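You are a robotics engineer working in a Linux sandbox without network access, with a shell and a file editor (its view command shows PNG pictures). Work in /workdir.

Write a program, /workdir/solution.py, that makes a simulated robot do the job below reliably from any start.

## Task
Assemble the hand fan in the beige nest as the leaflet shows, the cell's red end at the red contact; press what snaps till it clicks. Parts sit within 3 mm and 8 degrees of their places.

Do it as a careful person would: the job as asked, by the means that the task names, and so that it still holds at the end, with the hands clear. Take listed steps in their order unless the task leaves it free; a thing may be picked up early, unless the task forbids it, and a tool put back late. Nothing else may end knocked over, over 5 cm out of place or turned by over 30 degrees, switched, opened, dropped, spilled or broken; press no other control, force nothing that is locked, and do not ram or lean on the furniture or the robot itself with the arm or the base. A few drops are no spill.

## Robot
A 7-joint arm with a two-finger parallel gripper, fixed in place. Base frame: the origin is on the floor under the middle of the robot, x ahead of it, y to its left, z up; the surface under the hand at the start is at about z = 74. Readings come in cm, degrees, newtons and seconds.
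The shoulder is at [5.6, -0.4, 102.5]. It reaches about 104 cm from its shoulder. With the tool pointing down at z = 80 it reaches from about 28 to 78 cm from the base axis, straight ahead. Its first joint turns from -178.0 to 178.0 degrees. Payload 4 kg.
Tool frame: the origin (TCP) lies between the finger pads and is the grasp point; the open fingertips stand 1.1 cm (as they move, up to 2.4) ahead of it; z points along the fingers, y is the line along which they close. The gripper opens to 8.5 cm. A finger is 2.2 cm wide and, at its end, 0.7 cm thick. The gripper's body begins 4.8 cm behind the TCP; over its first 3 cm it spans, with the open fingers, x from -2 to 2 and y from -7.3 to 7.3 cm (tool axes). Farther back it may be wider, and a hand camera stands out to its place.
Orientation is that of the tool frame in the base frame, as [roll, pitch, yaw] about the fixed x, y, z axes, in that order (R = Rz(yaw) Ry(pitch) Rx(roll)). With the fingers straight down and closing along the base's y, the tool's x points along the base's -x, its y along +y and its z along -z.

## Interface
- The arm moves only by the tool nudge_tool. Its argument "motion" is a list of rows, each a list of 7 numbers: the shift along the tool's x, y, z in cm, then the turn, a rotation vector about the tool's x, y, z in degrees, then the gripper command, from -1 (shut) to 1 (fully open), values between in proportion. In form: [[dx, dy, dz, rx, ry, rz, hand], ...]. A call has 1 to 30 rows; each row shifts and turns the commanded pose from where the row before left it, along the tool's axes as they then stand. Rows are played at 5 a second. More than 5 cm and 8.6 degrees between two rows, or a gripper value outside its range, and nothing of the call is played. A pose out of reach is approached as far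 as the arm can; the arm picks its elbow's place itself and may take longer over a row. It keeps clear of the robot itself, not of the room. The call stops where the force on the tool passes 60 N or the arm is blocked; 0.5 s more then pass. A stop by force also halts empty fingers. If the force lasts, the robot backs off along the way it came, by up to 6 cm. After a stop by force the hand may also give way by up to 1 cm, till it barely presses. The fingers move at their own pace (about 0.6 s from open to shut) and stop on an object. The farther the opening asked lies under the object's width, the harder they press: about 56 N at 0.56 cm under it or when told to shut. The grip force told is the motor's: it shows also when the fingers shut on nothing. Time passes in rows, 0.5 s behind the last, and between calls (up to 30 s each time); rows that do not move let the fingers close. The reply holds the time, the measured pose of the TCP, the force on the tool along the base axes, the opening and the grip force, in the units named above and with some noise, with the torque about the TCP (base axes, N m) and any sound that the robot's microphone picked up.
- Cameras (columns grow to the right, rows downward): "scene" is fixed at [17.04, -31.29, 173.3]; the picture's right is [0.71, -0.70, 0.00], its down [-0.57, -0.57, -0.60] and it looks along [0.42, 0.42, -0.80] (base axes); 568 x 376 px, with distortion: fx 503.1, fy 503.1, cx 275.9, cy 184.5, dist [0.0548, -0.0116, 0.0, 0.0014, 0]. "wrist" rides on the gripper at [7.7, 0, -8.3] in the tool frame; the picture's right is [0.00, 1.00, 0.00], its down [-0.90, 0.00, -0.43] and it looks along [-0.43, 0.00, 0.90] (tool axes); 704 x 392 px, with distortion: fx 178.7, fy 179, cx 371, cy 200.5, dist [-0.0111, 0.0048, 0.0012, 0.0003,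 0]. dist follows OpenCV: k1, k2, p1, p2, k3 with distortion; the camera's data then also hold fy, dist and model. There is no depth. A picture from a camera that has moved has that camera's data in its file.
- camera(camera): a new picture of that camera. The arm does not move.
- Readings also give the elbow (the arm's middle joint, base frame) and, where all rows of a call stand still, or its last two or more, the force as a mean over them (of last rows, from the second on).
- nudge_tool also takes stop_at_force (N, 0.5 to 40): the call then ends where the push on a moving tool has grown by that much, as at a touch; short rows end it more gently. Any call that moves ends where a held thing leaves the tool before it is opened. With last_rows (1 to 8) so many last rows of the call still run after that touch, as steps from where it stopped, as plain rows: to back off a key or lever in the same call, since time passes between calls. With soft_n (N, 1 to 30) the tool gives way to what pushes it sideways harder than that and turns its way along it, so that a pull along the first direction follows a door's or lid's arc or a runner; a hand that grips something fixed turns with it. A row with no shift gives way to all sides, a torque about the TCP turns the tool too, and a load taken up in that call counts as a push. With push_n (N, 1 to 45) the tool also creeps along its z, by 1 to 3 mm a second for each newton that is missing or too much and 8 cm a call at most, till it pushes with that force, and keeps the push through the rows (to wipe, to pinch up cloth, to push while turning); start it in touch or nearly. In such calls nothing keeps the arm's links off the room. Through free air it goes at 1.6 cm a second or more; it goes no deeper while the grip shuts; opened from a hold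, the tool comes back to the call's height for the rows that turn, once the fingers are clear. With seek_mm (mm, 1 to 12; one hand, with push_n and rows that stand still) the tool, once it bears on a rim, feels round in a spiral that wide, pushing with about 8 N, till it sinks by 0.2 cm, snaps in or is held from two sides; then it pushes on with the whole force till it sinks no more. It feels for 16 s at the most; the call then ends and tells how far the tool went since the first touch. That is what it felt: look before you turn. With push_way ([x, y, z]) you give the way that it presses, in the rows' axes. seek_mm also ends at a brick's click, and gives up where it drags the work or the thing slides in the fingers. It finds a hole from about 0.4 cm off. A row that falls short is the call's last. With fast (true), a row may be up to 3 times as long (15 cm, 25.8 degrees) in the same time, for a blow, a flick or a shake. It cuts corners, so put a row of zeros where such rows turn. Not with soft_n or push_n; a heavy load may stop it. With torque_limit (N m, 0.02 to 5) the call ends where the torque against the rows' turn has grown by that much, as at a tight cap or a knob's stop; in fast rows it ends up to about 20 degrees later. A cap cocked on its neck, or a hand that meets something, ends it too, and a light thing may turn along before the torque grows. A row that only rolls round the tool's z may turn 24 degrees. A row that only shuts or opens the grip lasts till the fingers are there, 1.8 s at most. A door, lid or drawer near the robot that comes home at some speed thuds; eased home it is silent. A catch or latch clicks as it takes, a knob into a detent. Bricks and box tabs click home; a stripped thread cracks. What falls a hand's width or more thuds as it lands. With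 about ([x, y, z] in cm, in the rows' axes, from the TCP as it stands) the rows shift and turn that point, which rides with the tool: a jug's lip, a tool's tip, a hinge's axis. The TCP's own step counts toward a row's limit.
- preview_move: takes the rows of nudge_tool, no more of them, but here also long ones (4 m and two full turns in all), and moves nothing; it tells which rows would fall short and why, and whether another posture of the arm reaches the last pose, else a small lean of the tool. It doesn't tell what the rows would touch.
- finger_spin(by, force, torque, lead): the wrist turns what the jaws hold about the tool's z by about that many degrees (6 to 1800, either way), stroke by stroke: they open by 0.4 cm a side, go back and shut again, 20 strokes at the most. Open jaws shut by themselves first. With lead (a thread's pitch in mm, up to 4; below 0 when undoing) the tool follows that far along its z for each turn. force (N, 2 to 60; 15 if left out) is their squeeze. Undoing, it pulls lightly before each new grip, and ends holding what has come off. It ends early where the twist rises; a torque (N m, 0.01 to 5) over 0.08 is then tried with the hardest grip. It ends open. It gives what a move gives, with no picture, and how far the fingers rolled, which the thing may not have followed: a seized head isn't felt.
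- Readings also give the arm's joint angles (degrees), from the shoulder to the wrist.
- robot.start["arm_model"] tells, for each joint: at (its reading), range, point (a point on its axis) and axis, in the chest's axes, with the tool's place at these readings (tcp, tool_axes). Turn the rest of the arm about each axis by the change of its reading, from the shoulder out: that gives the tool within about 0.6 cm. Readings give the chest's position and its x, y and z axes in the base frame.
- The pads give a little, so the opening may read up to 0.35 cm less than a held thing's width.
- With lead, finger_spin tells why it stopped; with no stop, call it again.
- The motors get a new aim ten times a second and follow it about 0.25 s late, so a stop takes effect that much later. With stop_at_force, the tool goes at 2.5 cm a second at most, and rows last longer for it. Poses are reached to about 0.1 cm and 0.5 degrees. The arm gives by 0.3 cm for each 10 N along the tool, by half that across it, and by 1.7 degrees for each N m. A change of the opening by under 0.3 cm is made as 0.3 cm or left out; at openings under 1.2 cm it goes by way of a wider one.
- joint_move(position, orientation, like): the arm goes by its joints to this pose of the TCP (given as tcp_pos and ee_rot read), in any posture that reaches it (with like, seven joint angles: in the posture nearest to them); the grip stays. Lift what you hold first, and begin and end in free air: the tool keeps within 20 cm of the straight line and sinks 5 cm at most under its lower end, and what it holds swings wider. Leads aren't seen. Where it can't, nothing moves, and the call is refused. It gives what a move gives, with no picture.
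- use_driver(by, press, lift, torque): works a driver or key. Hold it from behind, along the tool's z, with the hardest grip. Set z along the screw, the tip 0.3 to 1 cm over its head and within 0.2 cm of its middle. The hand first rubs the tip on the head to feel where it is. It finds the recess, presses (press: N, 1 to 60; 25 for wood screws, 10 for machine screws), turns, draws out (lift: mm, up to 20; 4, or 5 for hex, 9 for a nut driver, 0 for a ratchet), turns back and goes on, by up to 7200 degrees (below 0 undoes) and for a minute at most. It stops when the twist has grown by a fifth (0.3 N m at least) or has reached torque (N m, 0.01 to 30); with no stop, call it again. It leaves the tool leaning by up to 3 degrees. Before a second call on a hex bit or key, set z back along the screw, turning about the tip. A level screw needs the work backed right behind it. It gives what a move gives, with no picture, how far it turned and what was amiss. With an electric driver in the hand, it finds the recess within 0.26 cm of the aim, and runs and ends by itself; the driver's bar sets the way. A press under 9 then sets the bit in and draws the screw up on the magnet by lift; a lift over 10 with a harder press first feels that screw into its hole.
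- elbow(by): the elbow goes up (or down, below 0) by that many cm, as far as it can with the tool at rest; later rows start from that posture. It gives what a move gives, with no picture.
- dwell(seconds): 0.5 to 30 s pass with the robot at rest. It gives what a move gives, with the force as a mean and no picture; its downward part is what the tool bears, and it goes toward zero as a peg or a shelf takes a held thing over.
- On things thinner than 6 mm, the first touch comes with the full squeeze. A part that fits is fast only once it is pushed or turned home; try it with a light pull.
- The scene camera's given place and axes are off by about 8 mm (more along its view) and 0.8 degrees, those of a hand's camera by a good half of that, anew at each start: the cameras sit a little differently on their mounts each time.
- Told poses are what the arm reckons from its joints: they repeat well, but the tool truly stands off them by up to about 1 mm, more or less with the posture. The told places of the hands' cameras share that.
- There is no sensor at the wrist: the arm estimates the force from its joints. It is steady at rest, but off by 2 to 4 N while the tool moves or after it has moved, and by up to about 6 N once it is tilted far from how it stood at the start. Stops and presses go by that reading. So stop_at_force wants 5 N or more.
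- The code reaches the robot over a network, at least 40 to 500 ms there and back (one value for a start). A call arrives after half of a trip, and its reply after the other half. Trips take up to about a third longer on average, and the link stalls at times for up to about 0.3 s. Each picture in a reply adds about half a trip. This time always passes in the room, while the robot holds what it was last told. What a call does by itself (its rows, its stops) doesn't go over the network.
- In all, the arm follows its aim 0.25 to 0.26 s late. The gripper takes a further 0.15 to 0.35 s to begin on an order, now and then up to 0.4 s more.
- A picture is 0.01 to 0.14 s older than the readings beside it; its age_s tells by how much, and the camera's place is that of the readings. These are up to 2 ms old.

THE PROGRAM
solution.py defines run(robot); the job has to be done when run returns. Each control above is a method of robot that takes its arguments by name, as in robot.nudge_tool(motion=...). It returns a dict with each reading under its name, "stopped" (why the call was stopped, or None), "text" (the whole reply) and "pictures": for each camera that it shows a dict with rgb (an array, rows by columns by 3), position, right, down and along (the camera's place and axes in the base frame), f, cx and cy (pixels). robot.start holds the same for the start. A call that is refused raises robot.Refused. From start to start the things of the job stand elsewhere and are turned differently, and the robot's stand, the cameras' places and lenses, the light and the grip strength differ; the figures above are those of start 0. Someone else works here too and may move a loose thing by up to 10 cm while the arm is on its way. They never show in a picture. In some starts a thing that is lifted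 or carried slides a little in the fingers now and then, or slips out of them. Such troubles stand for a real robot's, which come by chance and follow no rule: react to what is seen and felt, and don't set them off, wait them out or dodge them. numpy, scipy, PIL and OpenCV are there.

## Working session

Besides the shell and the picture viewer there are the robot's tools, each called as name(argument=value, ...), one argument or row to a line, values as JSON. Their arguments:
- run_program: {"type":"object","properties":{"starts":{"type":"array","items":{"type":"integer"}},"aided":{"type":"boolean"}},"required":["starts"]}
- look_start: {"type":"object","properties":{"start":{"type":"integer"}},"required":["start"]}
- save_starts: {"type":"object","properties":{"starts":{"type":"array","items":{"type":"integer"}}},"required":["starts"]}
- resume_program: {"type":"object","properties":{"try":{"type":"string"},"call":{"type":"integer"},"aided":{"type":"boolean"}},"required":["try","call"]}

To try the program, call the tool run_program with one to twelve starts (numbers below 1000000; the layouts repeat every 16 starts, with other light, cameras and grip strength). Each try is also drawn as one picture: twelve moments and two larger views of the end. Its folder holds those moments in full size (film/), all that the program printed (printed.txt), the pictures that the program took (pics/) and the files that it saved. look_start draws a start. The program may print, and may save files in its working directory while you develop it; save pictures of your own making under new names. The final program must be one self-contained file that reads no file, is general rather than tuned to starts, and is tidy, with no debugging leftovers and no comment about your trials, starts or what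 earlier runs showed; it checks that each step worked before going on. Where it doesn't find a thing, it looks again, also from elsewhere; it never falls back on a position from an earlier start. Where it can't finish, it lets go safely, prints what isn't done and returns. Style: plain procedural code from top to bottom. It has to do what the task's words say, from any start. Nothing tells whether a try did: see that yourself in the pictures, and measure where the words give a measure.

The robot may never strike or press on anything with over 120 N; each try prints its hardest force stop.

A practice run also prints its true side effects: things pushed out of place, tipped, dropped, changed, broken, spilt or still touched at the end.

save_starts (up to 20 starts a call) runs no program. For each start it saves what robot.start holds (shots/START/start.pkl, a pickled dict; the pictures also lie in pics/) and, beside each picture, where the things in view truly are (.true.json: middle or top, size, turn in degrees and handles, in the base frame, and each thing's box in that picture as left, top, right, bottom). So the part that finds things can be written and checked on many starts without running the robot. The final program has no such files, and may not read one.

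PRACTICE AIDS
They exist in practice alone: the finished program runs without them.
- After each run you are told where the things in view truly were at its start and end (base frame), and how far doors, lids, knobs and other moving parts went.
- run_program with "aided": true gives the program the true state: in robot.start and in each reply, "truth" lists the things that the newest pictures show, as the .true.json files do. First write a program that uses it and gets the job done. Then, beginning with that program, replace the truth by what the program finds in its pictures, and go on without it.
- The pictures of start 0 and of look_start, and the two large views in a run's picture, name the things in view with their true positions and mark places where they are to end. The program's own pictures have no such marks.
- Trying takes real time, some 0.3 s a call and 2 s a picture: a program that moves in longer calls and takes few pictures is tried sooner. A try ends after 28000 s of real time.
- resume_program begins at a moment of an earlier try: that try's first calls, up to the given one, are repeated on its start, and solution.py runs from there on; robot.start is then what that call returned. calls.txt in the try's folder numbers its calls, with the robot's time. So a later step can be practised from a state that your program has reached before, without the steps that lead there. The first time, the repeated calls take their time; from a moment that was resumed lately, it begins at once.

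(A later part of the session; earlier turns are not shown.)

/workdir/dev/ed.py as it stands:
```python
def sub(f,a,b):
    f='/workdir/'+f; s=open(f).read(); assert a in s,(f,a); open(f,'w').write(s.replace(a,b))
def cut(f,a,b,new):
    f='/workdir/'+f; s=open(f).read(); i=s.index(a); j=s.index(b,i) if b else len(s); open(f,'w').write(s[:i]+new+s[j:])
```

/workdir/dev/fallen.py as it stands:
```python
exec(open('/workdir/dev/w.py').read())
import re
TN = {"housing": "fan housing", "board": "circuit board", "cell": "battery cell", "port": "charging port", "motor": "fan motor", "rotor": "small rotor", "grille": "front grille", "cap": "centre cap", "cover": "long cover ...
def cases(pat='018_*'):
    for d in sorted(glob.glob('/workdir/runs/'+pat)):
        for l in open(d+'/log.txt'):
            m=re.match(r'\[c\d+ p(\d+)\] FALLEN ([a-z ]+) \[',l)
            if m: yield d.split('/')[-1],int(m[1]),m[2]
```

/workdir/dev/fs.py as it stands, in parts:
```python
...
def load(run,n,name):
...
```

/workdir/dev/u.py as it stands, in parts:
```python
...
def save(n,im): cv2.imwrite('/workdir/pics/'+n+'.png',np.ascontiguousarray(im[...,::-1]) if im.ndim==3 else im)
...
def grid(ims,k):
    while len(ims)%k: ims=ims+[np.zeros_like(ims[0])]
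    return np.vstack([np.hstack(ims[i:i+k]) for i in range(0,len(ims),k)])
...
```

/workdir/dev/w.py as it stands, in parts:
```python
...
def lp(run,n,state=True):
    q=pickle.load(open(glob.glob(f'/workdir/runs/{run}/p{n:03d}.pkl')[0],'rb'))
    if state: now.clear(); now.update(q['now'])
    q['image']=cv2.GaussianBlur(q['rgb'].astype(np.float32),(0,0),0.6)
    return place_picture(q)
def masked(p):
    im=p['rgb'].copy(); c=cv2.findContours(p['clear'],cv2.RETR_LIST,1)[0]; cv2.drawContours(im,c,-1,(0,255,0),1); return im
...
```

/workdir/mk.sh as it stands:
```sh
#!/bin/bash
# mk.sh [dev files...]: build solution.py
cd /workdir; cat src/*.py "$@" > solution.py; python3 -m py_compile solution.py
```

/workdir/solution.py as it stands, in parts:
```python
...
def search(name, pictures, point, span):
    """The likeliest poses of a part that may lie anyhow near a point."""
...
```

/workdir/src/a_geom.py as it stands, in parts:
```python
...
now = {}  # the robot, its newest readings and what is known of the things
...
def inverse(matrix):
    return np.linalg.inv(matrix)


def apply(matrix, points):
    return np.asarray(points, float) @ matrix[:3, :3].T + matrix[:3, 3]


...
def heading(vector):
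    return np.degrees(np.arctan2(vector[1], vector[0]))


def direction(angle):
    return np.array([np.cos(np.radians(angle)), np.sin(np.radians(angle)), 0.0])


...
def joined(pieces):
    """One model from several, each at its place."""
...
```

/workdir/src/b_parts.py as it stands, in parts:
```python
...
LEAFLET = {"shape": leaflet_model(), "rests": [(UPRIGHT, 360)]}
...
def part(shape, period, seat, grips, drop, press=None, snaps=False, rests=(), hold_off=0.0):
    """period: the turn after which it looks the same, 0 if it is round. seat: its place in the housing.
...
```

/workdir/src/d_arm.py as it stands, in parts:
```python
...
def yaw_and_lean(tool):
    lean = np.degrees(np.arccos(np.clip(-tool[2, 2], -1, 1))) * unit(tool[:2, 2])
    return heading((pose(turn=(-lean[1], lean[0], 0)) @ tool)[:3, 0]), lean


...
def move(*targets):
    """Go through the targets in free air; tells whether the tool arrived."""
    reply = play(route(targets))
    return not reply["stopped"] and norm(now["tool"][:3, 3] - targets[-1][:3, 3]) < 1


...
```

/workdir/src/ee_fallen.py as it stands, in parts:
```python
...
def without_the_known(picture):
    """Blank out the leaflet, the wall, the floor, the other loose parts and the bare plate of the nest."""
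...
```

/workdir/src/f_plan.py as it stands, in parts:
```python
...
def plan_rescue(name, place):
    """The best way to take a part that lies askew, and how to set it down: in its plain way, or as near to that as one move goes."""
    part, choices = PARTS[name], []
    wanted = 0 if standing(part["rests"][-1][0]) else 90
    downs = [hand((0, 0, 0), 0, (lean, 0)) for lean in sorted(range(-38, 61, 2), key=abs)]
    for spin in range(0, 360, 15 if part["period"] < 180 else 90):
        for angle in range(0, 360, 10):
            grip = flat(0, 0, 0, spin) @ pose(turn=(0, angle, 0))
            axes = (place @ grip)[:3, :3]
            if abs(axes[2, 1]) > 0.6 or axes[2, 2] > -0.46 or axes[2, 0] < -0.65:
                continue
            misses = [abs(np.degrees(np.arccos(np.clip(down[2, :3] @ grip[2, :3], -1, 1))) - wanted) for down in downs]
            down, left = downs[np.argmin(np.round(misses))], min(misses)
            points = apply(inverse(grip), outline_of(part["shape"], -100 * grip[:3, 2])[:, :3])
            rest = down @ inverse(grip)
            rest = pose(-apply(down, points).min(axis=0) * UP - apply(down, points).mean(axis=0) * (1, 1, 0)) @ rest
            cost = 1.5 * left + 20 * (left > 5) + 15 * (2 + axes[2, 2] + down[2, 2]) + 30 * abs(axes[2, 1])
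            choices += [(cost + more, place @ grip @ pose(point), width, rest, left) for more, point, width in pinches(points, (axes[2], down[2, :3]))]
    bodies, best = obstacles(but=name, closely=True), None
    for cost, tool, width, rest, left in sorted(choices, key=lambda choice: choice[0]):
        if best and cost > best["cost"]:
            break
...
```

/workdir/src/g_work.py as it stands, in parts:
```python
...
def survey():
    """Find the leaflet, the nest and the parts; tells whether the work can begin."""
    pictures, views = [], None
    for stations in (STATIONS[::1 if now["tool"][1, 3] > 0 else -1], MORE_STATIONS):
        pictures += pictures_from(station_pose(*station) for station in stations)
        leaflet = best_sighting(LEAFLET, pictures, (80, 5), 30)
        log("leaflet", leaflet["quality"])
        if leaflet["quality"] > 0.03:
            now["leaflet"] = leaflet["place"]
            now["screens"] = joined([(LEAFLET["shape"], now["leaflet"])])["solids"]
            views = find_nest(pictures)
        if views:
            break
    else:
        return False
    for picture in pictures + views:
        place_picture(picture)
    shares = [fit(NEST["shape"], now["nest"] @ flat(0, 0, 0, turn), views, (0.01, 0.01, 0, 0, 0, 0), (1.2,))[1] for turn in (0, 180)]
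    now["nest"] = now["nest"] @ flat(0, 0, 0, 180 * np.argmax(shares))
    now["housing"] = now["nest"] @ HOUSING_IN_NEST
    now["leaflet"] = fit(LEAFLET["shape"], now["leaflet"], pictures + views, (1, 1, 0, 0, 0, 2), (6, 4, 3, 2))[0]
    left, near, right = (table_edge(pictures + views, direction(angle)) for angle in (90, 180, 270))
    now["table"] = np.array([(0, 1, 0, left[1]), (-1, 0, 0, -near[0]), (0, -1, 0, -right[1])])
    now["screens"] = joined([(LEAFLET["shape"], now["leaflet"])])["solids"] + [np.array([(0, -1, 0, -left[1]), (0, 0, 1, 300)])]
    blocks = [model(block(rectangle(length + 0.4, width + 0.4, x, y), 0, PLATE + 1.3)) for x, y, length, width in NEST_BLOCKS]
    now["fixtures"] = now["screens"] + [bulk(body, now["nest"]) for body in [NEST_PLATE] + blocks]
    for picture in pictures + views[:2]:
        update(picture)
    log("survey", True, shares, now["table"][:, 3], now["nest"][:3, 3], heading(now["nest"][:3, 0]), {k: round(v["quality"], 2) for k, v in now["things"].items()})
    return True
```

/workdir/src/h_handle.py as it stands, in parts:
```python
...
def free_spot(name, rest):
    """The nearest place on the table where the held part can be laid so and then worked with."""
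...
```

```bash
cd /workdir && cat src/i_fit.py dev/hooks.py dev/drop.py dev/fd.py dev/w.py dev/s.py dev/p.sh
```

```text
# ---------------------------------------------------------------- fitting

def assembly():
    return joined([(PARTS[name]["shape"], place) for name, place in now["fitted"].items()])


def seat_pose(name):
    """The tool's pose in which the held part is in its seat, with the camera towards the ring where there is a choice."""
    part, held = PARTS[name], now["held"]["pose"]
    seat = now["housing"] @ part["seat"]
    off = heading((seat @ inverse(held))[:3, 0]) - heading(seat[:3, 0]) - 180
    turn = min(range(0, 360, part["period"] if part["period"] >= 180 else 1), key=lambda turn: abs(wrap(off + turn)))
    return seat @ flat(0, 0, 0, turn) @ inverse(held)


def measure(name):
    """Tells whether a picture shows the held part still in its place in the fingers."""
    picture = snap()
    expected = picture["tool"] @ now["held"]["pose"]
    place, share = fit(PARTS[name]["shape"], expected, [picture], slack_for(name, UPRIGHT, 0.15, 2), others=[(assembly()["solids"], now["housing"])])
    log("  held", share, (inverse(picture["tool"]) @ place)[:2, 3] - now["held"]["pose"][:2, 3], turn_of(place @ inverse(expected))[2], "err", (inverse(now["housing"] @ PARTS[name]["seat"]) @ place)[:3, 3].round(2), truth(name, 1))
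    return share > 0.3 and norm(place[:3, 3] - expected[:3, 3]) < 0.15


def push(force):
    """Bear down with a force. The arm gives outwards under load, so the push leans a little towards its base."""
    way = unit(-UP - 0.25 * direction(bearing(now["tool"][:3, 3]))) @ now["tool"][:3, :3]
    return play([], rest=6, push_n=force, push_way=list(map(float, way)))


def insert(name):
    """Lower the held part into its seat and let go; if it does not go in, lay it down again."""
    part = PARTS[name]
    x, y, _ = apply(inverse(now["housing"] @ part["seat"]), (now["tool"] @ now["held"]["pose"])[:3, 3])
    if now["fitted"] and abs(x) > 1.5 * abs(y):
        travel(pose(np.sign(y) * 9 * now["housing"][:3, 1]) @ raised(seat_pose(name), part["drop"] + 0.6))
    for _ in range(3 if now["held"] else 0):
        travel(raised(seat_pose(name), part["drop"] + 0.6))
        if not now["held"] or not measure(name):
            break
        seat = seat_pose(name)
        move(raised(seat, part["drop"] + 0.2))
        if now["held"]:
            play(route([raised(seat, part["hold off"] or -0.4)], 0.25), stop_at_force=6)
            state("touch")
        limit = seat[2, 3] + part["hold off"] + 0.12 * part["snaps"] + 0.15
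        if now["held"] and now["tool"][2, 3] > limit:
            push(10)
            state("!! nudged")
        if not now["held"]:
            break
        if now["tool"][2, 3] < limit:
            turn = heading((inverse(now["housing"]) @ now["tool"] @ now["held"]["pose"])[:3, 0])
            let_go(0.45)
            remember(name, now["housing"] @ part["seat"] @ flat(0, 0, 0, turn), None)
            return
        move(raised(seat, part["drop"] + 0.6))
    if now["held"]:
        lay(name, UPRIGHT)


def seated(name, place):
    """Whether a part at this pose is in its seat, or just short of it."""
    off = inverse(now["housing"] @ PARTS[name]["seat"]) @ place
    straight = PARTS[name]["period"] < 180 or abs(wrap(heading(off[:3, 0]), PARTS[name]["period"])) < 8
    return straight and off[2, 2] > 0.98 and norm(off[:2, 3]) < 0.3 and abs(off[2, 3]) < 0.45


def press(name):
    """Press a part home with the fingertips, till it clicks if it snaps; tells whether it is home."""
    part = PARTS[name]
    x, height, opening = part["press"]
    home = hand(apply(now["housing"] @ part["seat"], (x, 0, height + tip_length(opening))), heading(-now["housing"][:3, 0]))
    travel(raised(home, 3))
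    set_opening(opening)
    move(raised(home, 1.2))
    play(route([raised(home, -0.4)], 0.25), stop_at_force=6)
    first = now["tool"][2, 3] - home[2, 3]
    force = 0
    if first < 0.45:
        for force in (10, 18, 26, 34, 40, 45):
            push(force)
            if now["clicked"] or not part["snaps"]:
                break
        else:
            play(route([raised(now["tool"], -0.3)], 0.1), rest=4)
    proud = now["tool"][2, 3] - home[2, 3]
    log("pressed", first, proud, force, now["reply"]["contact_force"], now["clicked"])
    retreat(3.5)
    return abs(proud) < 0.22 and (now["clicked"] or not part["snaps"])


def centred(housing, picture, parts):
    """The housing's pose, set sideways by the change of tint along its outline; both sides count alike."""
    start = now["nest"] @ HOUSING_IN_NEST
    start = start @ pose(((inverse(start) @ housing)[0, 3], 0, 0))
    head, top = 3.82 if "grille" in parts else 2.63, 2.64 if "cover" in parts else 1.02
    outlines = [loop(circle(5), head, 0.3), line((6, -2, top), (18.3, -2, top)) + line((18.3, 2, top), (6, 2, top))]
    tints = {**picture, "image": 900 * picture["image"] / (picture["image"].sum(axis=2, keepdims=True) + 30)}
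    samples = [visible_edges(model(outline), start, picture) for outline in outlines]
    edges = [find_edges(tints, pixels, normals, 3.5) for _, pixels, normals in samples]

    def misses(values):
        rows = [values / (0.3, 1.5, 2, 2)]
        for swell, (points, pixels, normals), (offsets, strengths) in zip(values[2:], samples, edges):
            moved = project(picture, apply(start @ flat(0, values[0], 0, values[1]), points))
            rows.append(np.clip(strengths / 15, 0, 1) ** 2 * (np.sum((moved - pixels) * normals, axis=1) + swell - offsets))
        return np.concatenate(rows)

    y, yaw = least_squares(misses, np.zeros(4), loss="soft_l1", f_scale=0.3).x[:2]
    return start @ flat(0, y, 0, yaw)


def inspect(name, expected):
    """Look at a part in its seat; gives its place in the housing, if it is there and the housing still lies in the nest."""
    shape, now["opening"] = PARTS[name]["shape"], 5
    travel(camera_over(middle_of(name, expected), yaw_and_lean(now["tool"])[0], 0, 17, 0.1))
    picture = snap()
    place, share = fit(shape, expected, [picture], slack_for(name, UPRIGHT, 0.2, 3), others=[(assembly()["solids"], now["housing"])])
    housing = place
    if now["fitted"]:
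        housing = fit(assembly(), now["housing"], [picture], (0.1, 0.1, 0, 0, 0, 0.5), (3, 2, 1.5, 1.2), [(shape["solids"], place)])[0]
    if norm((inverse(now["nest"] @ HOUSING_IN_NEST) @ housing)[:3, 3]) < 0.4:
        housing = centred(housing, picture, [*now["fitted"], name])
    off = inverse(now["nest"] @ HOUSING_IN_NEST) @ housing
    log("SEATED", name, share, 0, ((inverse(housing) @ place)[:3, 3] - PARTS[name]["seat"][:3, 3])[:2], wrap(heading((inverse(housing) @ place)[:3, 0]), 180), "housing", off[:2, 3], heading(off[:3, 0]), truth(name, 1))
    if share < 0.35 or norm(off[:3, 3]) > 0.3:
        return None
    now["housing"] = housing
    if not now["fitted"]:
        place = housing
    return inverse(housing) @ place if seated(name, place) else None


def install(name):
    """Fetch a part, fit it, press it home and check it; tells whether that is done."""
    part, presses, now["missed"] = PARTS[name], 0, []
    for _ in range(24):
        if name not in now["things"] and not look_for(name):
            return False
        place = now["things"][name]["place"]
        if presses < 2 and seated(name, place):
            presses += 1
            forget(name)
            place = now["housing"] @ part["seat"] @ flat(0, 0, 0, heading((inverse(now["housing"]) @ place)[:3, 0]))
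            place = inspect(name, place) if not part["press"] or press(name) else None
            if place is not None:
                now["loose"].remove(name)
                now["fitted"][name] = place
                now["built"] += [bulk(body, now["housing"] @ place) for body in (HOUSING_BODIES if name == "housing" else [part["shape"]])]
                return True
        elif fetch(name):
            presses = 0
            insert(name)
    return False


def run(robot):
    wake(robot)
    try:
        if survey():
            for name in PARTS:
                if not install(name):
                    break
    except robot.Refused as refusal:
        print("The robot refused a move:", refusal)
    if now["held"]:
        lay(now["held"]["name"], now["held"]["rest"])
    retreat(10)
    print("Not fitted: " + ", ".join(now["loose"]) if now["loose"] else "The fan is assembled.")


# ---- dev hooks
import pickle as _pk, time as _time, glob as _glob
np.set_printoptions(precision=3, suppress=True, linewidth=170, legacy="1.25")
_dev = {"n": 0, "truth": {}, "calls": 0}
TN = {"housing": "fan housing", "board": "circuit board", "cell": "battery cell", "port": "charging port", "motor": "fan motor", "rotor": "small rotor", "grille": "front grille", "cap": "centre cap", "cover": "long cover", "knob": "speed knob", "key": "power key", "red contact": "red contact", "black contact": "black contact"}
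_snap = snap
class _Spy:
    def __init__(s, r): s.r = r; s.start = r.start; s.Refused = r.Refused; s.keep(r.start)
    def keep(s, o):
        for t in o.get("truth") or []: _dev["truth"][t["name"]] = {**t, "call": _dev["calls"]}
        if "wrist" in (o.get("pictures") or {}): _dev["rgb"] = o["pictures"]["wrist"]["rgb"]
    def __getattr__(s, k):
        def f(**kw):
            o = getattr(s.r, k)(**kw); _dev["calls"] += 1; s.keep(o)
            if k != "camera":
                with open("replies.txt", "a") as h: h.write(f"#{_dev['calls']} {k} { {a: (b if a != 'motion' else len(b)) for a, b in kw.items()} }\n{o['text']}\n")
                odd = [l for l in o["text"].split("\n") if l.startswith("heard")]
                if o.get("stopped") and "as much as was asked" not in o["stopped"]: odd.append(o["stopped"][:150])
                if odd: log("      !!", *odd)
            return o
        return f
def _state(): return {k: v for k, v in now.items() if k not in ("robot", "reply")}
class _Enough(Exception): pass
def snap():
    if _dev["n"] > _dev.get("limit", 1e9): raise _Enough()
    p = _snap(); _dev["n"] += 1; p["n"] = _dev["n"]
    q = {k: v for k, v in p.items() if k not in ("image", "clear")}; q["rgb"] = _dev["rgb"]; q["truth"] = dict(_dev["truth"])
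    q["now"] = _state(); q["call"] = _dev["calls"]
    _pk.dump(q, open(f"p{_dev['n']:03d}.pkl", "wb"))
    return p
def log(*a):
    with open("log.txt", "a") as h: print(f"[c{_dev['calls']} p{_dev['n']}]", *[round(float(x), 2) if isinstance(x, (float, np.floating)) else x for x in a], file=h)
def truth(name, rel):
    t = _dev["truth"].get(TN[name])
    if not t: return ""
    c = apply(inverse(now["housing"] @ PARTS[name]["seat"]), t["centre"])[:2].round(2) if rel else t["centre"][:2]
    return f"TRUE {c} foot {t['foot_top_z'][0] - (rel and (now['housing'] @ PARTS[name]['seat'])[2, 3] + .03):.1f} yaw {t['yaw']} tilt {t['tilt']}" + (" (old)" if t["call"] != _dev["calls"] else "")
def state(tag):
    r = now["reply"]; h = now.get("held")
    p = (inverse(now["housing"] @ (PARTS[h["name"]]["seat"] if h else np.eye(4))) @ now["tool"] @ (h["pose"] if h else pose((0, 0, tip_length(now["width"])))))[:3, 3]
    log("   ", tag, p.round(2), "F", r["contact_force"], "w", r["gripper_width"], "stop" if r["stopped"] else "")
def checkpoint(name):
    log("=====", name); _pk.dump((_state(), _dev["calls"], _dev["n"]), open(f"ck_{name.split()[0]}.pkl", "wb"))
def restore(robot, run, name):
    st, _dev["calls"], _dev["n"] = _pk.load(open(_glob.glob(f"/workdir/runs/{run}*/ck_{name.split()[0]}.pkl")[0], "rb"))
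    now.clear(); now.update(st); now["robot"] = _Spy(robot); play([])
_wake = wake
def wake(robot):
    if RESUME: now["robot"] = _Spy(robot)
    else: _wake(_Spy(robot))
RESUME = None
_install, _survey = install, survey
def install(name):
    if name not in now["loose"]: return True
    checkpoint(name); return _install(name)
def survey():
    if RESUME: restore(now["robot"].r, *RESUME); return True
    return _survey()

def describe(name, p):
    if p is None: return ""
    t = _dev["truth"].get(TN[name]); m = middle_of(name, p)
    return f"at {apply(inverse(now['housing']), m).round(1)} tilt {np.degrees(np.arccos(np.clip(p[2, 2], -1, 1))):.0f}" + (f" TRUE d {norm(m - t['centre']):.1f} tilt {t['tilt']}" + (" (old)" if t["call"] != _dev["calls"] else "") if t else "")

_install2 = install
def install(name):
    _dev["limit"] = _dev["n"] + LIMIT
    try:
        if _install2(name): return True
    except _Enough: pass
    _dev["limit"] = 1e9
    log("FAILED", name); print("FAILED", name)
    if not SKIP or name == "housing": return False
    if now["held"]: lay(name, now["held"]["rest"])
    now["things"].pop(name, None); now["loose"].remove(name); return True
SKIP = False
LIMIT = 70

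# ---- dev: let parts go on purpose
import random as _rnd
_play = play
_dev["armed"] = None
def play(way, rest=1, **options):
    if _dev["armed"] is not None and now["held"] and len(way) > 5 and not options and norm(way[-1][:2, 3] - now["nest"][:2, 3]) < 13 and norm(way[0][:2, 3] - way[-1][:2, 3]) > 6:
        d = norm(np.array([w[:2, 3] for w in way]) - way[-1][:2, 3]); k = int(np.argmin(np.abs(d - _dev["armed"])))
        k = max(2, k - 2); name = now["held"]["name"]; _dev["armed"] = None
        g = now["opening"] / 4.25 - 1; steps = [inverse(a) @ b for a, b in zip(way, way[1:])][:k + 4]
        rows = [[*map(float, s[:3, 3]), *map(float, turn_of(s)), float(g + 0.4 * (i >= k))] for i, s in enumerate(steps)]
        now["held"] = None; now["opening"] += 1.7
        for i in range(0, len(rows), 30): note(now["robot"].nudge_tool(motion=rows[i:i + 30]))
        now["last seen"][name] = now["tool"][:3, 3] + 2 * now["tool"][:3, 2]
        log("DROPPED", name); return {**now["reply"], "stopped": "dropped"}
    return _play(way, rest, **options)

_install3 = install
def install(name):
    _rnd.seed(name + str(now["robot"].start["tcp_pos"]))
    _dev["armed"] = _rnd.uniform(0, 15) if _rnd.random() < 0.7 else None
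    return _install3(name)
"""fd.py run n name ...: look at one search"""
__name__='x'; exec(open('/workdir/dev/fs.py').read())
ims=[]
for a in sys.argv[1:]:
    run,n,name=a.split(':'); run=run.replace('_','_start'); n=int(n); name=[k for k in PARTS if k.startswith(name)][0]
    P=load(run,n,name)[0]; t=P[-1]['truth'][TN[name]]; c=np.array(t['centre']); point=np.r_[now['last seen'][name][:2],TABLE+1]
    G=guesses_in_space(PARTS[name],P,point,15); d=np.array([norm(middle_of(name,p)-c) for p in G]); sh=PARTS[name]['shape']; solids=surroundings()['solids']
    print(a,'guesses',len(G),'near',np.flatnonzero(d<1.5)[:8],'things near',[k for k,v in now['things'].items() if norm(v['middle']-c)<4],'true',apply(inverse(now['housing']),c).round(1))
    F=search(name,P,point,15); F2=search(name,P,c,0.5)
    for f in F[:1]+F2[:1]:
        print('   ',apply(inverse(now['housing']),middle_of(name,f)).round(1),'d',norm(middle_of(name,f)-c).round(1),np.round(rating(sh,f,P,solids),2))
        ims+=[show(p,sh,f,220,[(solids,UPRIGHT)],box=(sh['edges'][:,:3].mean(0),max(50,11*size_of(sh)))) for p in (P*3)[:3]]
save('t',grid(ims,6))
"""offline helpers on top of src"""
import sys,os,glob,pickle,time; sys.path.insert(0,'/workdir/dev')
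from u import save,grid,NAMES
for _f in sorted(glob.glob('/workdir/src/*.py')): exec(compile(open(_f).read(),_f,'exec'))
np.set_printoptions(precision=3,suppress=True,linewidth=170)
def lp(run,n,state=True):
    q=pickle.load(open(glob.glob(f'/workdir/runs/{run}/p{n:03d}.pkl')[0],'rb'))
    if state: now.clear(); now.update(q['now'])
    q['image']=cv2.GaussianBlur(q['rgb'].astype(np.float32),(0,0),0.6)
    return place_picture(q)
def masked(p):
    im=p['rgb'].copy(); c=cv2.findContours(p['clear'],cv2.RETR_LIST,1)[0]; cv2.drawContours(im,c,-1,(0,255,0),1); return im
def survey_set(s):
    x=pickle.load(open('/workdir/dev/cals.pkl','rb'))[s]; P=[lp(f'01?_start{s}',n) for n in range(1,13)]
    now['correction']=pose(x[:3],x[3:6]); return [place_picture(p) for p in P],flat(x[6],x[7],74,x[8]),P[-1]['truth']
def crop(p,c=(371,215),w=150,k=3):
    im=p['rgb'][max(0,c[1]-w*2//3):c[1]+w*2//3,c[0]-w:c[0]+w]; im=cv2.resize(im,None,fx=k,fy=k,interpolation=cv2.INTER_CUBIC); cv2.putText(im,f"p{p['n']} c{p['call']}",(5,20),0,.6,(255,255,0),2); return im
def sheet(run,ns,cols=4,**k): save('t',grid([crop(lp(run,n),**k) for n in ns],cols))
def show(pic,shape,place,size=400,others=(),box=None,text=''):
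    pts,px,nm=visible_edges(shape,place,pic,others)
    if len(px)==0: return np.zeros((size,size,3),np.uint8)
    lo,hi=px.min(0),px.max(0); c=(lo+hi)/2; w=(hi-lo).max()*1.2+10
    if box is not None: c=project(pic,apply(place,box[0])); w=box[1]
    k=size/w; M=np.array([[k,0,size/2-k*c[0]],[0,k,size/2-k*c[1]]])
    im=cv2.warpAffine(np.ascontiguousarray(pic['rgb']),M,(size,size),flags=cv2.INTER_CUBIC); im=(255*(im/255)**.75).astype(np.uint8)
    off,st=find_edges(pic,px,nm,1.2)
    for p,o,s in zip(px,off,st):
        q=M@[*p,1]; cv2.circle(im,(int(round(q[0]*16)),int(round(q[1]*16))),18,(0,255,0) if abs(o)<0.8 and s>6 else (255,0,0),-1,cv2.LINE_AA,4)
    cv2.putText(im,f"p{pic.get('n')} {text}",(4,16),0,.5,(255,255,0),1); return im
"""summary of a batch: s.py NNN [-v]"""
import sys,glob,re,numpy as np
def nums(t): return [float(x) for x in re.findall(r'-?\d+\.?\d*(?:e-?\d+)?',t)]
S={}
for d in sorted(glob.glob(f'/workdir/runs/{sys.argv[1]}_*'),key=lambda d:int(d.split('start')[1])):
    L=open(d+'/log.txt').read().split('\n'); part=None; out=[]; takes={}
    for l in L:
        b=l.split('] ',1)[-1]; odd=False; add=lambda k,v:S.setdefault((k,part),[]).append(v)
        if '=====' in l: part=b[6:]; continue
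        if '!!' in l and 'held thing left' not in l and 'heard: snap' not in l: odd=True
        if b.startswith(('look','rescue','DROP','FAIL')): odd=True
        if b.startswith('survey') and 'True' not in b: odd=True
        if b.startswith('seen'):
            m=re.search(r'\((True|False), ([\d.]+).*array\(\[([^\]]*)\]\)\)',b)
            odd=not m or m[1]=='False' or float(m[2])<0.4 or np.hypot(*nums(m[3])[:2])>1
        if b.startswith('take'): takes[part]=takes.get(part,0)+1; odd=nums(b)[-1]>0.25
        if b.startswith('gripped'):
            v=nums(b); add('grip w,share,dx,dy',[v[0],*v[2:5]]); odd=v[2]<0.45 or abs(v[3])>0.2
        if b.startswith('  held'):
            v=nums(b); add('held share,dx,dy,dyaw',v[:4]); odd=v[0]<0.4 or np.hypot(v[1],v[2])>0.12
        if b.startswith('    touch'): v=nums(b); add('touch',v[:3])
        if b.startswith('laid'): v=nums(b); odd=abs(v[2])>0.25
        if b.startswith('pressed'): v=nums(b); add('press',v[:4]); odd=abs(v[1])>0.13 or v[2]>44
        if b.startswith('SEATED'):
            v=nums(b); add('seat share,base,dx,dy',v[:4]); odd=v[0]<0.45 or np.hypot(v[2],v[3])>0.2
        if odd: out.append(f'  {part}: '+re.sub(r'array|\s(?=\s)','',l)[:175])
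    print(d.split('/')[-1],open(d+'/printed.txt').read().strip()[-110:],'| takes',{k:v for k,v in takes.items() if v>1+(k in('key','knob','grille'))*2}); print(*out[:int(sys.argv[3]) if len(sys.argv)>3 else 10],sep='\n',end='\n' if out else '')
if '-v' in sys.argv:
    np.set_printoptions(precision=2,suppress=True,linewidth=200)
    for k in sorted({k for k,_ in S}):
        print(k)
        for (kk,p),v in S.items():
            if kk==k: print(f'   {p[:7]:7} n{len(v)}',np.mean(v,0),np.std(v,0))
#!/bin/bash
# p.sh run part [lines] [skip]
awk -v n="===== $2" 'index($0,"=====")&&p{exit} index($0,n){p=1} p' /workdir/runs/$1/log.txt | grep -v "look for\|heard: snap" | sed -e 's/array//g; s/  */ /g; s/; the commanded pose.*//' | tail -n +${4:-2} | head -${3:-14} | cut -c1-150
```

```bash
cd /workdir && cat dev/fs.py && bash dev/p.sh 021_start42 motor 45
```

```text
"""fs.py half [names]: search on recorded wide views"""
exec(open('/workdir/dev/fallen.py').read())
def episodes():
    out=[(r,n,name) for r,n,name in cases()]
    for d in sorted(glob.glob('/workdir/runs/019_*')+glob.glob('/workdir/runs/02*_*')):
        prev=''
        for l in open(d+'/log.txt'):
            m=re.match(r'\[c\d+ p(\d+)\] look near ([a-z ]+) [\d.]+ ',l)
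            if m and 'look near' not in prev: out.append((d.split('/')[-1],int(m[1]),m[2]))
            if '!!' not in l: prev=l
    seen=[];keep=[]
    for r,n,name in out:
        try: q=pickle.load(open(f'/workdir/runs/{r}/p{n-3:03d}.pkl','rb'))
        except Exception: continue
        t=q['truth'].get(TN[name])
        if not t or name not in q['now']['last seen'] or norm(q['now']['last seen'][name][:2]-t['centre'][:2])>15: continue
        if any(a==(r,name) and norm(np.array(t['centre'])-c)<1.5 and abs(t['tilt']-ti)<20 for a,c,ti in seen): continue
        if sum(a==(r,name) for a,_,_ in seen)>=3: continue
        seen.append(((r,name),np.array(t['centre']),t['tilt'])); keep.append((r,n,name))
    return keep
def load(run,n,name):
    P=[lp(run,k) for k in range(n-5,n+1)]; point=np.r_[now['last seen'][name][:2],TABLE+1]
    aim=lambda p:min(norm(project(p,point)-(p['cx']+p['f']*a,p['cy']-p['f']*b)) for a,b in((.45,.15),(0,.25),(-.45,.15)))<5 and norm(p['pose'][:3,3]-point)>22
    W=[p for p in P if aim(p)][:3] if run[:3]!='018' else P[:3]
    if not W: return [],[]
    C=[p for p in P if p['n']>W[-1]['n']]; lp(run,W[-1]['n']); y=now['nest'][1,3]; now['things'].pop(name,None)
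    if 'table' not in now:
        now['table']=np.array([(0,1,0,y+60),(-1,0,0,35-now['nest'][0,3]),(0,-1,0,60-y)]); now['screens']=now['screens']+[np.array([(0,-1,0,-y-60),(0,0,1,300)])]
    return [without_the_known(p) for p in W],[without_the_known(p) for p in C]
if __name__=='__main__':
  if sys.argv[1]=='list': E=episodes(); pickle.dump(E,open('/workdir/dev/eps.pkl','wb')); print(len(E)); sys.exit()
  E=[e for e in pickle.load(open('/workdir/dev/eps.pkl','rb')) if len(sys.argv)<3 or e[2].split()[0] in sys.argv[2:]]
  for run,n,name in E[int(sys.argv[1])::2]:
    W,C=load(run,n,name)
    if not W: continue
    t=W[-1]['truth'][TN[name]]; c=np.array(t['centre']); point=np.r_[now['last seen'][name][:2],TABLE+1]
    t0=time.time(); found=search(name,W,point,15); solids=surroundings()['solids']
    d=[norm(middle_of(name,p)-c) for p in found]; k=next((i for i,x in enumerate(d) if x<1.2+size_of(PARTS[name]['shape'])/20),-1)
    R=[rating(PARTS[name]['shape'],p,W,solids)[0] for p in found[:4]]
    s=f"{run[:3]}_{run[-2:]} {n} {name[:5]:5} T{t['tilt']:<3} v{len(W)} rank {k} "+' '.join(f'{r:.2f}' for r in R[:3])
    if C and all(in_view(p,c[None])[0] and norm(project(p,c)-(371,200))<130 for p in C):
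        f=search(name,C,c,3)[:1]
        if f: q,b,rest=settled(name,f[0],C); s+=f" | q{q:.2f} d{norm(middle_of(name,b)-c):.1f} tilt{np.degrees(np.arccos(np.clip(b[2,2],-1,1))):.0f}"
    print(s,f'{time.time()-t0:.0f}s',flush=True)
[c47 p18] seen motor (True, 0.75, ([ 63.207, -30.712, 75.15 ]), ([ 0.23 , -0.168, 0. ])) TRUE [63.3, -30.6] foot 74.0 yaw 73.0 tilt 0
[c49 p18] take True 1.42 -28.06 [-0. -0.] miss 0.13
[c51 p19] gripped 2.37 21.3 0.71 [0.096 0.117] [ 0.063 -0.008 3.132] [0. 0. 0.]
[c52 p19] !! stopped in row 19: the held thing left the tool
[c64 p25] look near motor 0.66 True at [ 5.7 9. -0.3] tilt 141 TRUE d 0.1 tilt 138
[c64 p25] rescue {'cost': 137.88, 'width': 2.38, 'opening': 3.58, 'left': 60.0, 'room': 0.28}
[c66 p25] take None 0.28 -90.81 [-16.19 23.379] miss 0.1
[c68 p26] gripped 2.37 23.9 0.53 [-0.156 -0.054] [-0.444 -0.094 1.833] [-0.1 -0. 0.2]
[c68 p26] lay at [67.134 -7.642 75.013] -98.0 [ -8.409 -59.493]
[c72 p27] laid [0.01 0.01 0.08]
[c87 p33] look near motor 0.66 False at [ 4.3 13.5 -0. ] tilt 0 TRUE d 0.1 tilt 0
[c89 p33] take True 0.43 -51.1 [-0. -0.] miss 0.04
[c91 p34] gripped 2.4 23.1 0.68 [ 0.071 -0.014] [ 0.064 -0.001 3.201] [0. 0. 0.]
[c92 p34] !! stopped in row 4: the held thing left the tool
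[c104 p40] look near motor 0.57 True at [ 8.6 11.7 0. ] tilt 100 TRUE d 0.2 tilt 87
[c110 p43] look near motor 0.65 True at [20.2 22.9 0.4] tilt 24 TRUE d 16.0 tilt 87
[c110 p43] rescue None
[c110 p43] !! drag None
[c122 p49] look near motor 0.51 False at [28.4 22.5 -0. ] tilt 0 TRUE d 22.4 tilt 87
[c128 p52] look near motor 0.56 True at [27.7 22.5 0.2] tilt 12 TRUE d 21.8 tilt 87
[c134 p55] look near motor 0.69 True at [30.7 22.5 0. ] tilt 158 TRUE d 24.5 tilt 87
[c134 p55] rescue {'cost': 131.9, 'width': 2.38, 'opening': 3.58, 'left': 60.0, 'room': 0.26}
[c136 p55] take None 0.26 -155.55 [31.625 24.709] miss 0.09
[c138 p56] gripped 1.92 0.0 0.08 [0.002 0. ] [-0.726 -0.049 1.577] [-0. -0. -0.]
[c152 p62] look near motor 0.2 True at [19. 6.9 1. ] tilt 106 TRUE d 11.3 tilt 87
[c189 p80] look near motor 0.35 True at [25.7 14.7 -0.1] tilt 83 TRUE d 17.2 tilt 87
[c206 p88] FAILED motor
```

```bash
cd /workdir && cat > /tmp/a.py <<'E'
exec(open('/workdir/dev/w.py').read())
ims=[]
for n in (35,37,41,42,43,53,54,55):
    p=lp('021_start42',n); without_the_known(p); im=masked(p); cv2.putText(im,f"p{n}",(5,20),0,.6,(255,255,0),2); ims.append(im)
print(now['leaflet'][:3,3],heading(now['leaflet'][:3,0]),now['housing'][:3,3],heading(now['housing'][:3,0]),now['table'])
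print({k:(v['centre'],v.get('size'),v['yaw']) for k,v in p['truth'].items() if 'leaf' in k})
print(apply(now['housing'],[(20.2,22.9,0),(30.7,22.5,0)]))
save('t',grid(ims,2))
E
python3 /tmp/a.py
```

```text
[ 75.82  -12.944  74.   ] -2.5879368512652468 [53.723 -2.143 75.17 ] -90.49298368407246 [[  0.      1.      0.     51.404]
 [ -1.      0.      0.    -18.223]
 [  0.     -1.      0.     69.596]]
{'leaflet': ([85.2, -13.3, 87.3], [42.0, 19.3, 26.5], -93.0)}
[[ 76.448 -22.54   75.17 ]
 [ 75.958 -33.036  75.17 ]]
```

View /workdir/pics/t.png

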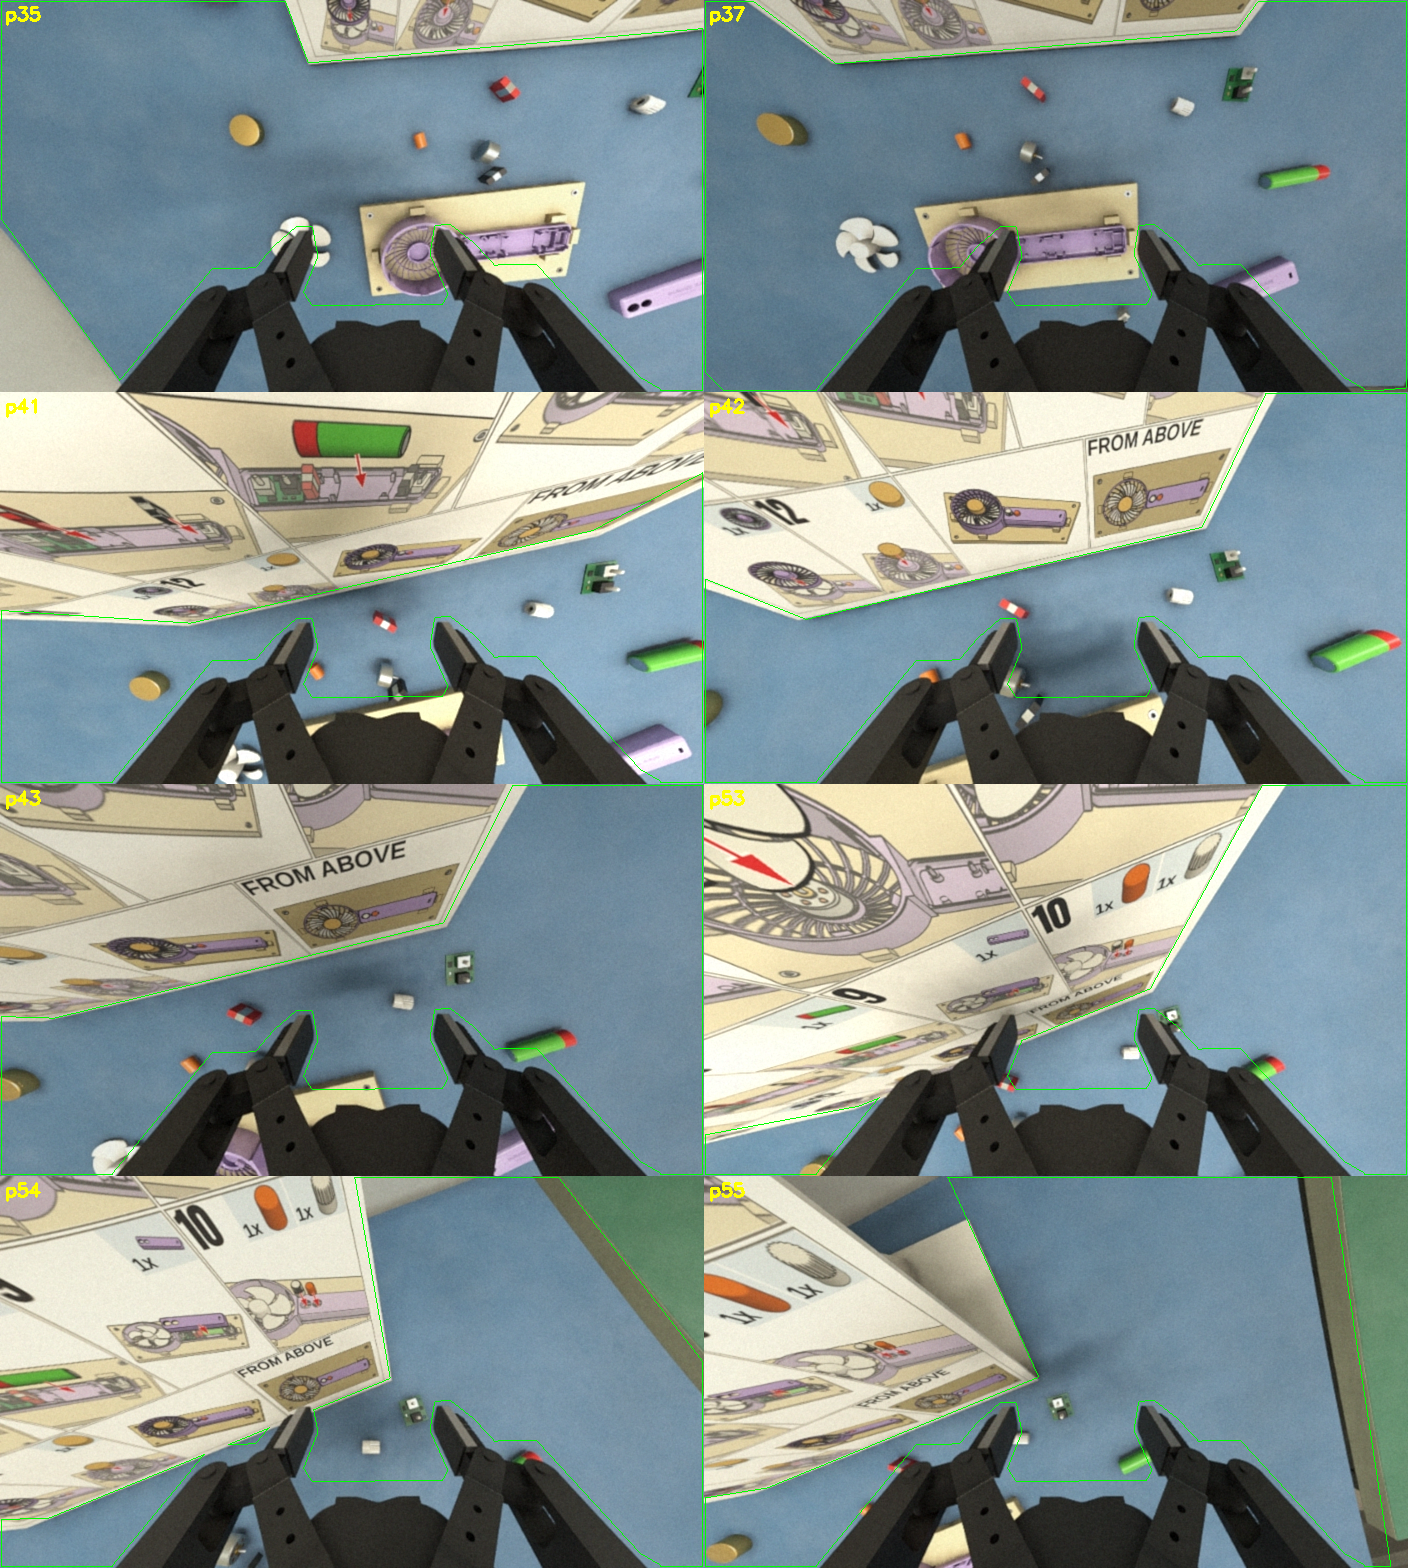

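```bash
cd /workdir && cat > /tmp/a.py <<'E'
exec(open('/workdir/dev/w.py').read())
last=None
for n in range(13,89):
    q=pickle.load(open(f'runs/021_start42/p{n:03d}.pkl','rb')); t=q['truth']['leaflet']
    if (t['centre'],t['yaw'])!=last: print(n,q['call'],t['centre'],t['yaw'],t['call'],q['now']['tool'][:3,3],yaw_and_lean(q['now']['tool'])); last=(t['centre'],t['yaw'])
E
python3 /tmp/a.py; bash dev/p.sh 021_start43 black 40
```

```text
13 29 [85.2, -13.3, 87.3] -93.0 29 [55.61 -5.69 86.19] (np.float64(-140.1), array([0.077, 0.064]))
56 138 [86.4, -12.8, 87.3] -93.0 138 [ 74.912 -33.757  76.97 ] (np.float64(-155.59610586769946), array([31.418, 25.25 ]))
57 142 [86.5, -12.5, 87.3] -93.0 142 [ 76.622 -23.107  86.17 ] (np.float64(-25.3), array([ 9.222, -4.359]))
[c193 p54] seen black contact (True, 0.83, ([69.341, 3.552, 74.955]), ([0.121, 0.029, 0. ])) TRUE [69.2, 3.5] foot 74.0 yaw -32.0 tilt 0
[c195 p54] take True 1.41 -32.14 [-0. -0.] miss 0.05
[c197 p55] gripped 2.4 26.5 0.81 [-0.015 0.072] [0.006 0.055 3.58 ] [ 0. 0. -0.2]
[c198 p55] !! stopped in row 9: the held thing left the tool
[c210 p61] look near black contact 0.85 True at [15.4 11.2 -0.9] tilt 88 TRUE d 0.1 tilt 90
[c210 p61] rescue {'cost': 98.7, 'width': 2.4, 'opening': 3.6, 'left': 30.0, 'room': 0.27}
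[c212 p61] take None 0.27 -31.19 [ 0.755 -1.652] miss 0.04
[c214 p62] gripped 2.4 27.1 0.68 [0.03 0.053] [-1.033 0.042 2.391] [0.1 0. 0. ]
[c214 p62] lay at [66.553 -8.805 74.177] 22.0 [55.796 22.137]
[c218 p63] laid [-0.01 -0.01 0.16]
[c233 p69] look near black contact 0.77 True at [31.4 8.3 -0.8] tilt 88 TRUE d 0.2 tilt 90
[c233 p69] rescue {'cost': 67.09, 'width': 2.4, 'opening': 3.6, 'left': 20.0, 'room': 1.82}
[c235 p69] take None 1.82 21.89 [-7.922 -2.541] miss 0.06
[c237 p70] gripped 2.4 26.8 0.82 [0.019 0.088] [-0.941 0.042 2.624] [ 0.6 -0. -0. ]
[c237 p70] lay at [66.694 -8.751 74.121] 22.0 [55.637 22.564]
[c241 p71] laid [0.02 0.03 0.02]
[c256 p77] look near black contact 0.75 True at [31.3 8.8 -0.8] tilt 88 TRUE d 0.1 tilt 90
[c256 p77] rescue {'cost': 67.32, 'width': 2.4, 'opening': 3.6, 'left': 20.0, 'room': 1.79}
[c258 p77] take None 1.79 21.05 [-7.61 -1.759] miss 0.04
[c260 p78] gripped 2.4 26.7 0.84 [-0.032 0.055] [-1.012 0.034 2.571] [ 0.9 -0. -0. ]
[c260 p78] lay at [66.693 -8.75 74.121] 22.0 [55.593 22.474]
[c264 p79] laid [ 0.07 -0.04 0.05]
[c279 p85] look near black contact 0.76 True at [31.3 8.6 -0.8] tilt 88 TRUE d 0.2 tilt 90
[c279 p85] rescue {'cost': 67.23, 'width': 2.4, 'opening': 3.6, 'left': 20.0, 'room': 1.84}
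[c281 p85] take None 1.84 20.86 [-7.622 -1.925] miss 0.05
[c283 p86] gripped 2.4 26.7 0.84 [0.044 0.025] [-0.939 0.056 2.536] [-0.1 0. 0. ]
[c283 p86] lay at [66.694 -8.752 74.121] 22.0 [55.721 22.638]
[c287 p87] laid [-0.02 -0.07 0.03]
[c302 p93] look near black contact 0.79 True at [31.3 8.6 -0.8] tilt 85 TRUE d 0.2 tilt 90
[c302 p93] rescue {'cost': 65.81, 'width': 2.4, 'opening': 3.6, 'left': 20.0, 'room': 1.65}
[c304 p93] take None 1.65 21.59 [-5.222 -1.024] miss 0.1
[c306 p94] gripped 2.4 26.4 0.75 [0.003 0.071] [-1.342 0.05 2.369] [ 0.3 -0. -0. ]
[c306 p94] lay at [66.694 -8.751 74.121] 22.0 [55.841 22.635]
[c310 p95] !! stopped in row 9: the held thing left the tool
[c310 p95] laid [-0.03 -0.01 0.59]
[c323 p101] look near black contact 0.7 True at [30.8 9.1 -0.8] tilt 89 TRUE d 0.2 tilt 90
[c323 p101] rescue {'cost': 67.37, 'width': 2.4, 'opening': 3.6, 'left': 20.0, 'room': 1.76}
[c325 p101] take None 1.76 26.35 [-8.865 -3.209] miss 0.09
[c327 p102] gripped 2.4 26.7 0.8 [0.005 0.097] [-0.974 0.043 2.529] [ 0.8 -0. -0. ]
[c327 p102] lay at [66.694 -8.752 74.121] 22.0 [55.483 22.876]
```

```bash
cd /workdir && cat > /tmp/e.py <<'E'
exec(open('dev/ed.py').read())
sub('src/g_work.py','''            now["leaflet"] = leaflet["place"]
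            now["screens"] = joined([(LEAFLET["shape"], now["leaflet"])])["solids"]
''','''            now["leaflet"] = leaflet["place"]
''')
sub('src/g_work.py','''    now["screens"] = joined([(LEAFLET["shape"], now["leaflet"])])["solids"] + [np.array([(0, -1, 0, -left[1]), (0, 0, 1, 300)])]
''','''    now["screens"] = [leaflet_body(), np.array([(0, -1, 0, -left[1]), (0, 0, 1, 300)])]
''')
sub('src/g_work.py','''            now["leaflet"] = leaflet["place"]
''','''            now["leaflet"] = leaflet["place"]
            now["screens"] = [leaflet_body()]
''')
sub('src/g_work.py','''def survey():''','''def leaflet_body():
    """The room that the leaflet and its stand take up, with a margin."""
    return joined([(LEAFLET["shape"], now["leaflet"])])["solids"][0] + (0, 0, 0, 1.0)


def survey():''')
sub('src/f_plan.py','''    for spin in range(0, 360, 15 if part["period"] < 180 else 90):
        for angle''','''    edges = part["shape"]["edges"][:, :3]
    for spin in range(0, 360, 15 if part["period"] < 180 else 90):
        topples = heading((edges[:, 2].max() / 2, np.abs(edges @ direction(spin)).max()))
        for angle''')
sub('src/f_plan.py','''            misses = [abs(np.degrees(np.arccos(np.clip(down[2, :3] @ grip[2, :3], -1, 1))) - wanted) for down in downs]
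            down, left = downs[np.argmin(np.round(misses))], min(misses)
''','''            tilts = np.degrees(np.arccos(np.clip([down[2, :3] @ grip[2, :3] for down in downs], -1, 1)))
            on_its_side = wanted or topples < min(40, 2 * tilts.min())
            index = np.argmin(np.round(np.abs(tilts - 90) if on_its_side else tilts))
            down, left = downs[index], abs(tilts[index] - wanted)
''')
sub('src/f_plan.py','''    """The best way to take a part that lies askew, and how to set it down: in its plain way, or as near to that as one move goes."""''','''    """The best way to take a part that lies askew, and how to set it down: in its plain way, or as near to that
    as one move goes. A slim part that would topple from there is laid on its side, for a second move."""''')
E
python3 /tmp/e.py && cat > /tmp/a.py <<'E'
exec(open('/workdir/dev/w.py').read())
log=print
for n in (61,69):
    p=lp('021_start43',n); name='black contact'; q=lp('021_start43',n+1); place=now['things'][name]['place']
    t0=time.time(); g=plan_rescue(name,place); print({k:round(float(g[k]),2) for k in ("cost","width","opening","left","room")},yaw_and_lean(g['tool']),time.time()-t0)
    now['held']={'name':name,'pose':inverse(g['tool'])@place,'width':2.4,'rest':g['rest']}; del now['things'][name]
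    t0=time.time(); s=free_spot(name,g['rest']); print(s[:3,3],yaw_and_lean(s@inverse(now['held']['pose'])),time.time()-t0)
    g=plan_rescue(name,s); print({k:round(float(g[k]),2) for k in ("cost","width","opening","left","room")},yaw_and_lean(g['tool']))
E
python3 /tmp/a.py
```

```text
{'cost': 164.57, 'width': 2.4, 'opening': 3.6, 'left': 90.0, 'room': 0.61} (np.float64(-31.10104569438913), array([ 9.316, -6.822])) 0.09851932525634766
[66.864 -9.574 74.355] (np.float64(82.00000000000001), array([1.392, 9.903])) 0.3392317295074463
{'cost': 47.64, 'width': 2.4, 'opening': 3.6, 'left': 0.0, 'room': 1.33} (np.float64(82.00000000000001), array([ -4.175, -29.708]))
{'cost': 162.92, 'width': 2.4, 'opening': 3.6, 'left': 90.0, 'room': 1.72} (np.float64(21.842174574236754), array([1.358, 1.185])) 0.04734492301940918
[66.864 -9.574 74.355] (np.float64(82.0), array([ 0., -0.])) 0.3266587257385254
{'cost': 47.64, 'width': 2.4, 'opening': 3.6, 'left': 0.0, 'room': 1.33} (np.float64(82.0), array([ -4.175, -29.708]))
```

```bash
cd /workdir && cat > dev/final.py <<'E'
"""build the clean solution.py"""
import glob,re,py_compile
text=''.join(open(f).read() for f in sorted(glob.glob('/workdir/src/*.py')))
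text=''.join(l for l in text.splitlines(True) if not re.match(r'\s*(log|state)\(',l))
text=re.sub(r'\n+(# -{20,} [^\n]*)\n',r'\n\n\n\1\n',text).rstrip()+'\n'
assert not re.search(r'\b(truth|describe|state)\(|[^.]\blog\(',text)
open('/workdir/solution.py','w').write(text); py_compile.compile('/workdir/solution.py',doraise=True); print(len(text.splitlines()),'lines')
E
python3 dev/final.py; python3 -m pyflakes solution.py 2>&1 | head; sed -i 's/^LIMIT = 70/LIMIT = 150/' dev/hooks.py; ./mk.sh dev/hooks.py
```

```text
1716 lines
python3.13: No module named pyflakes
```

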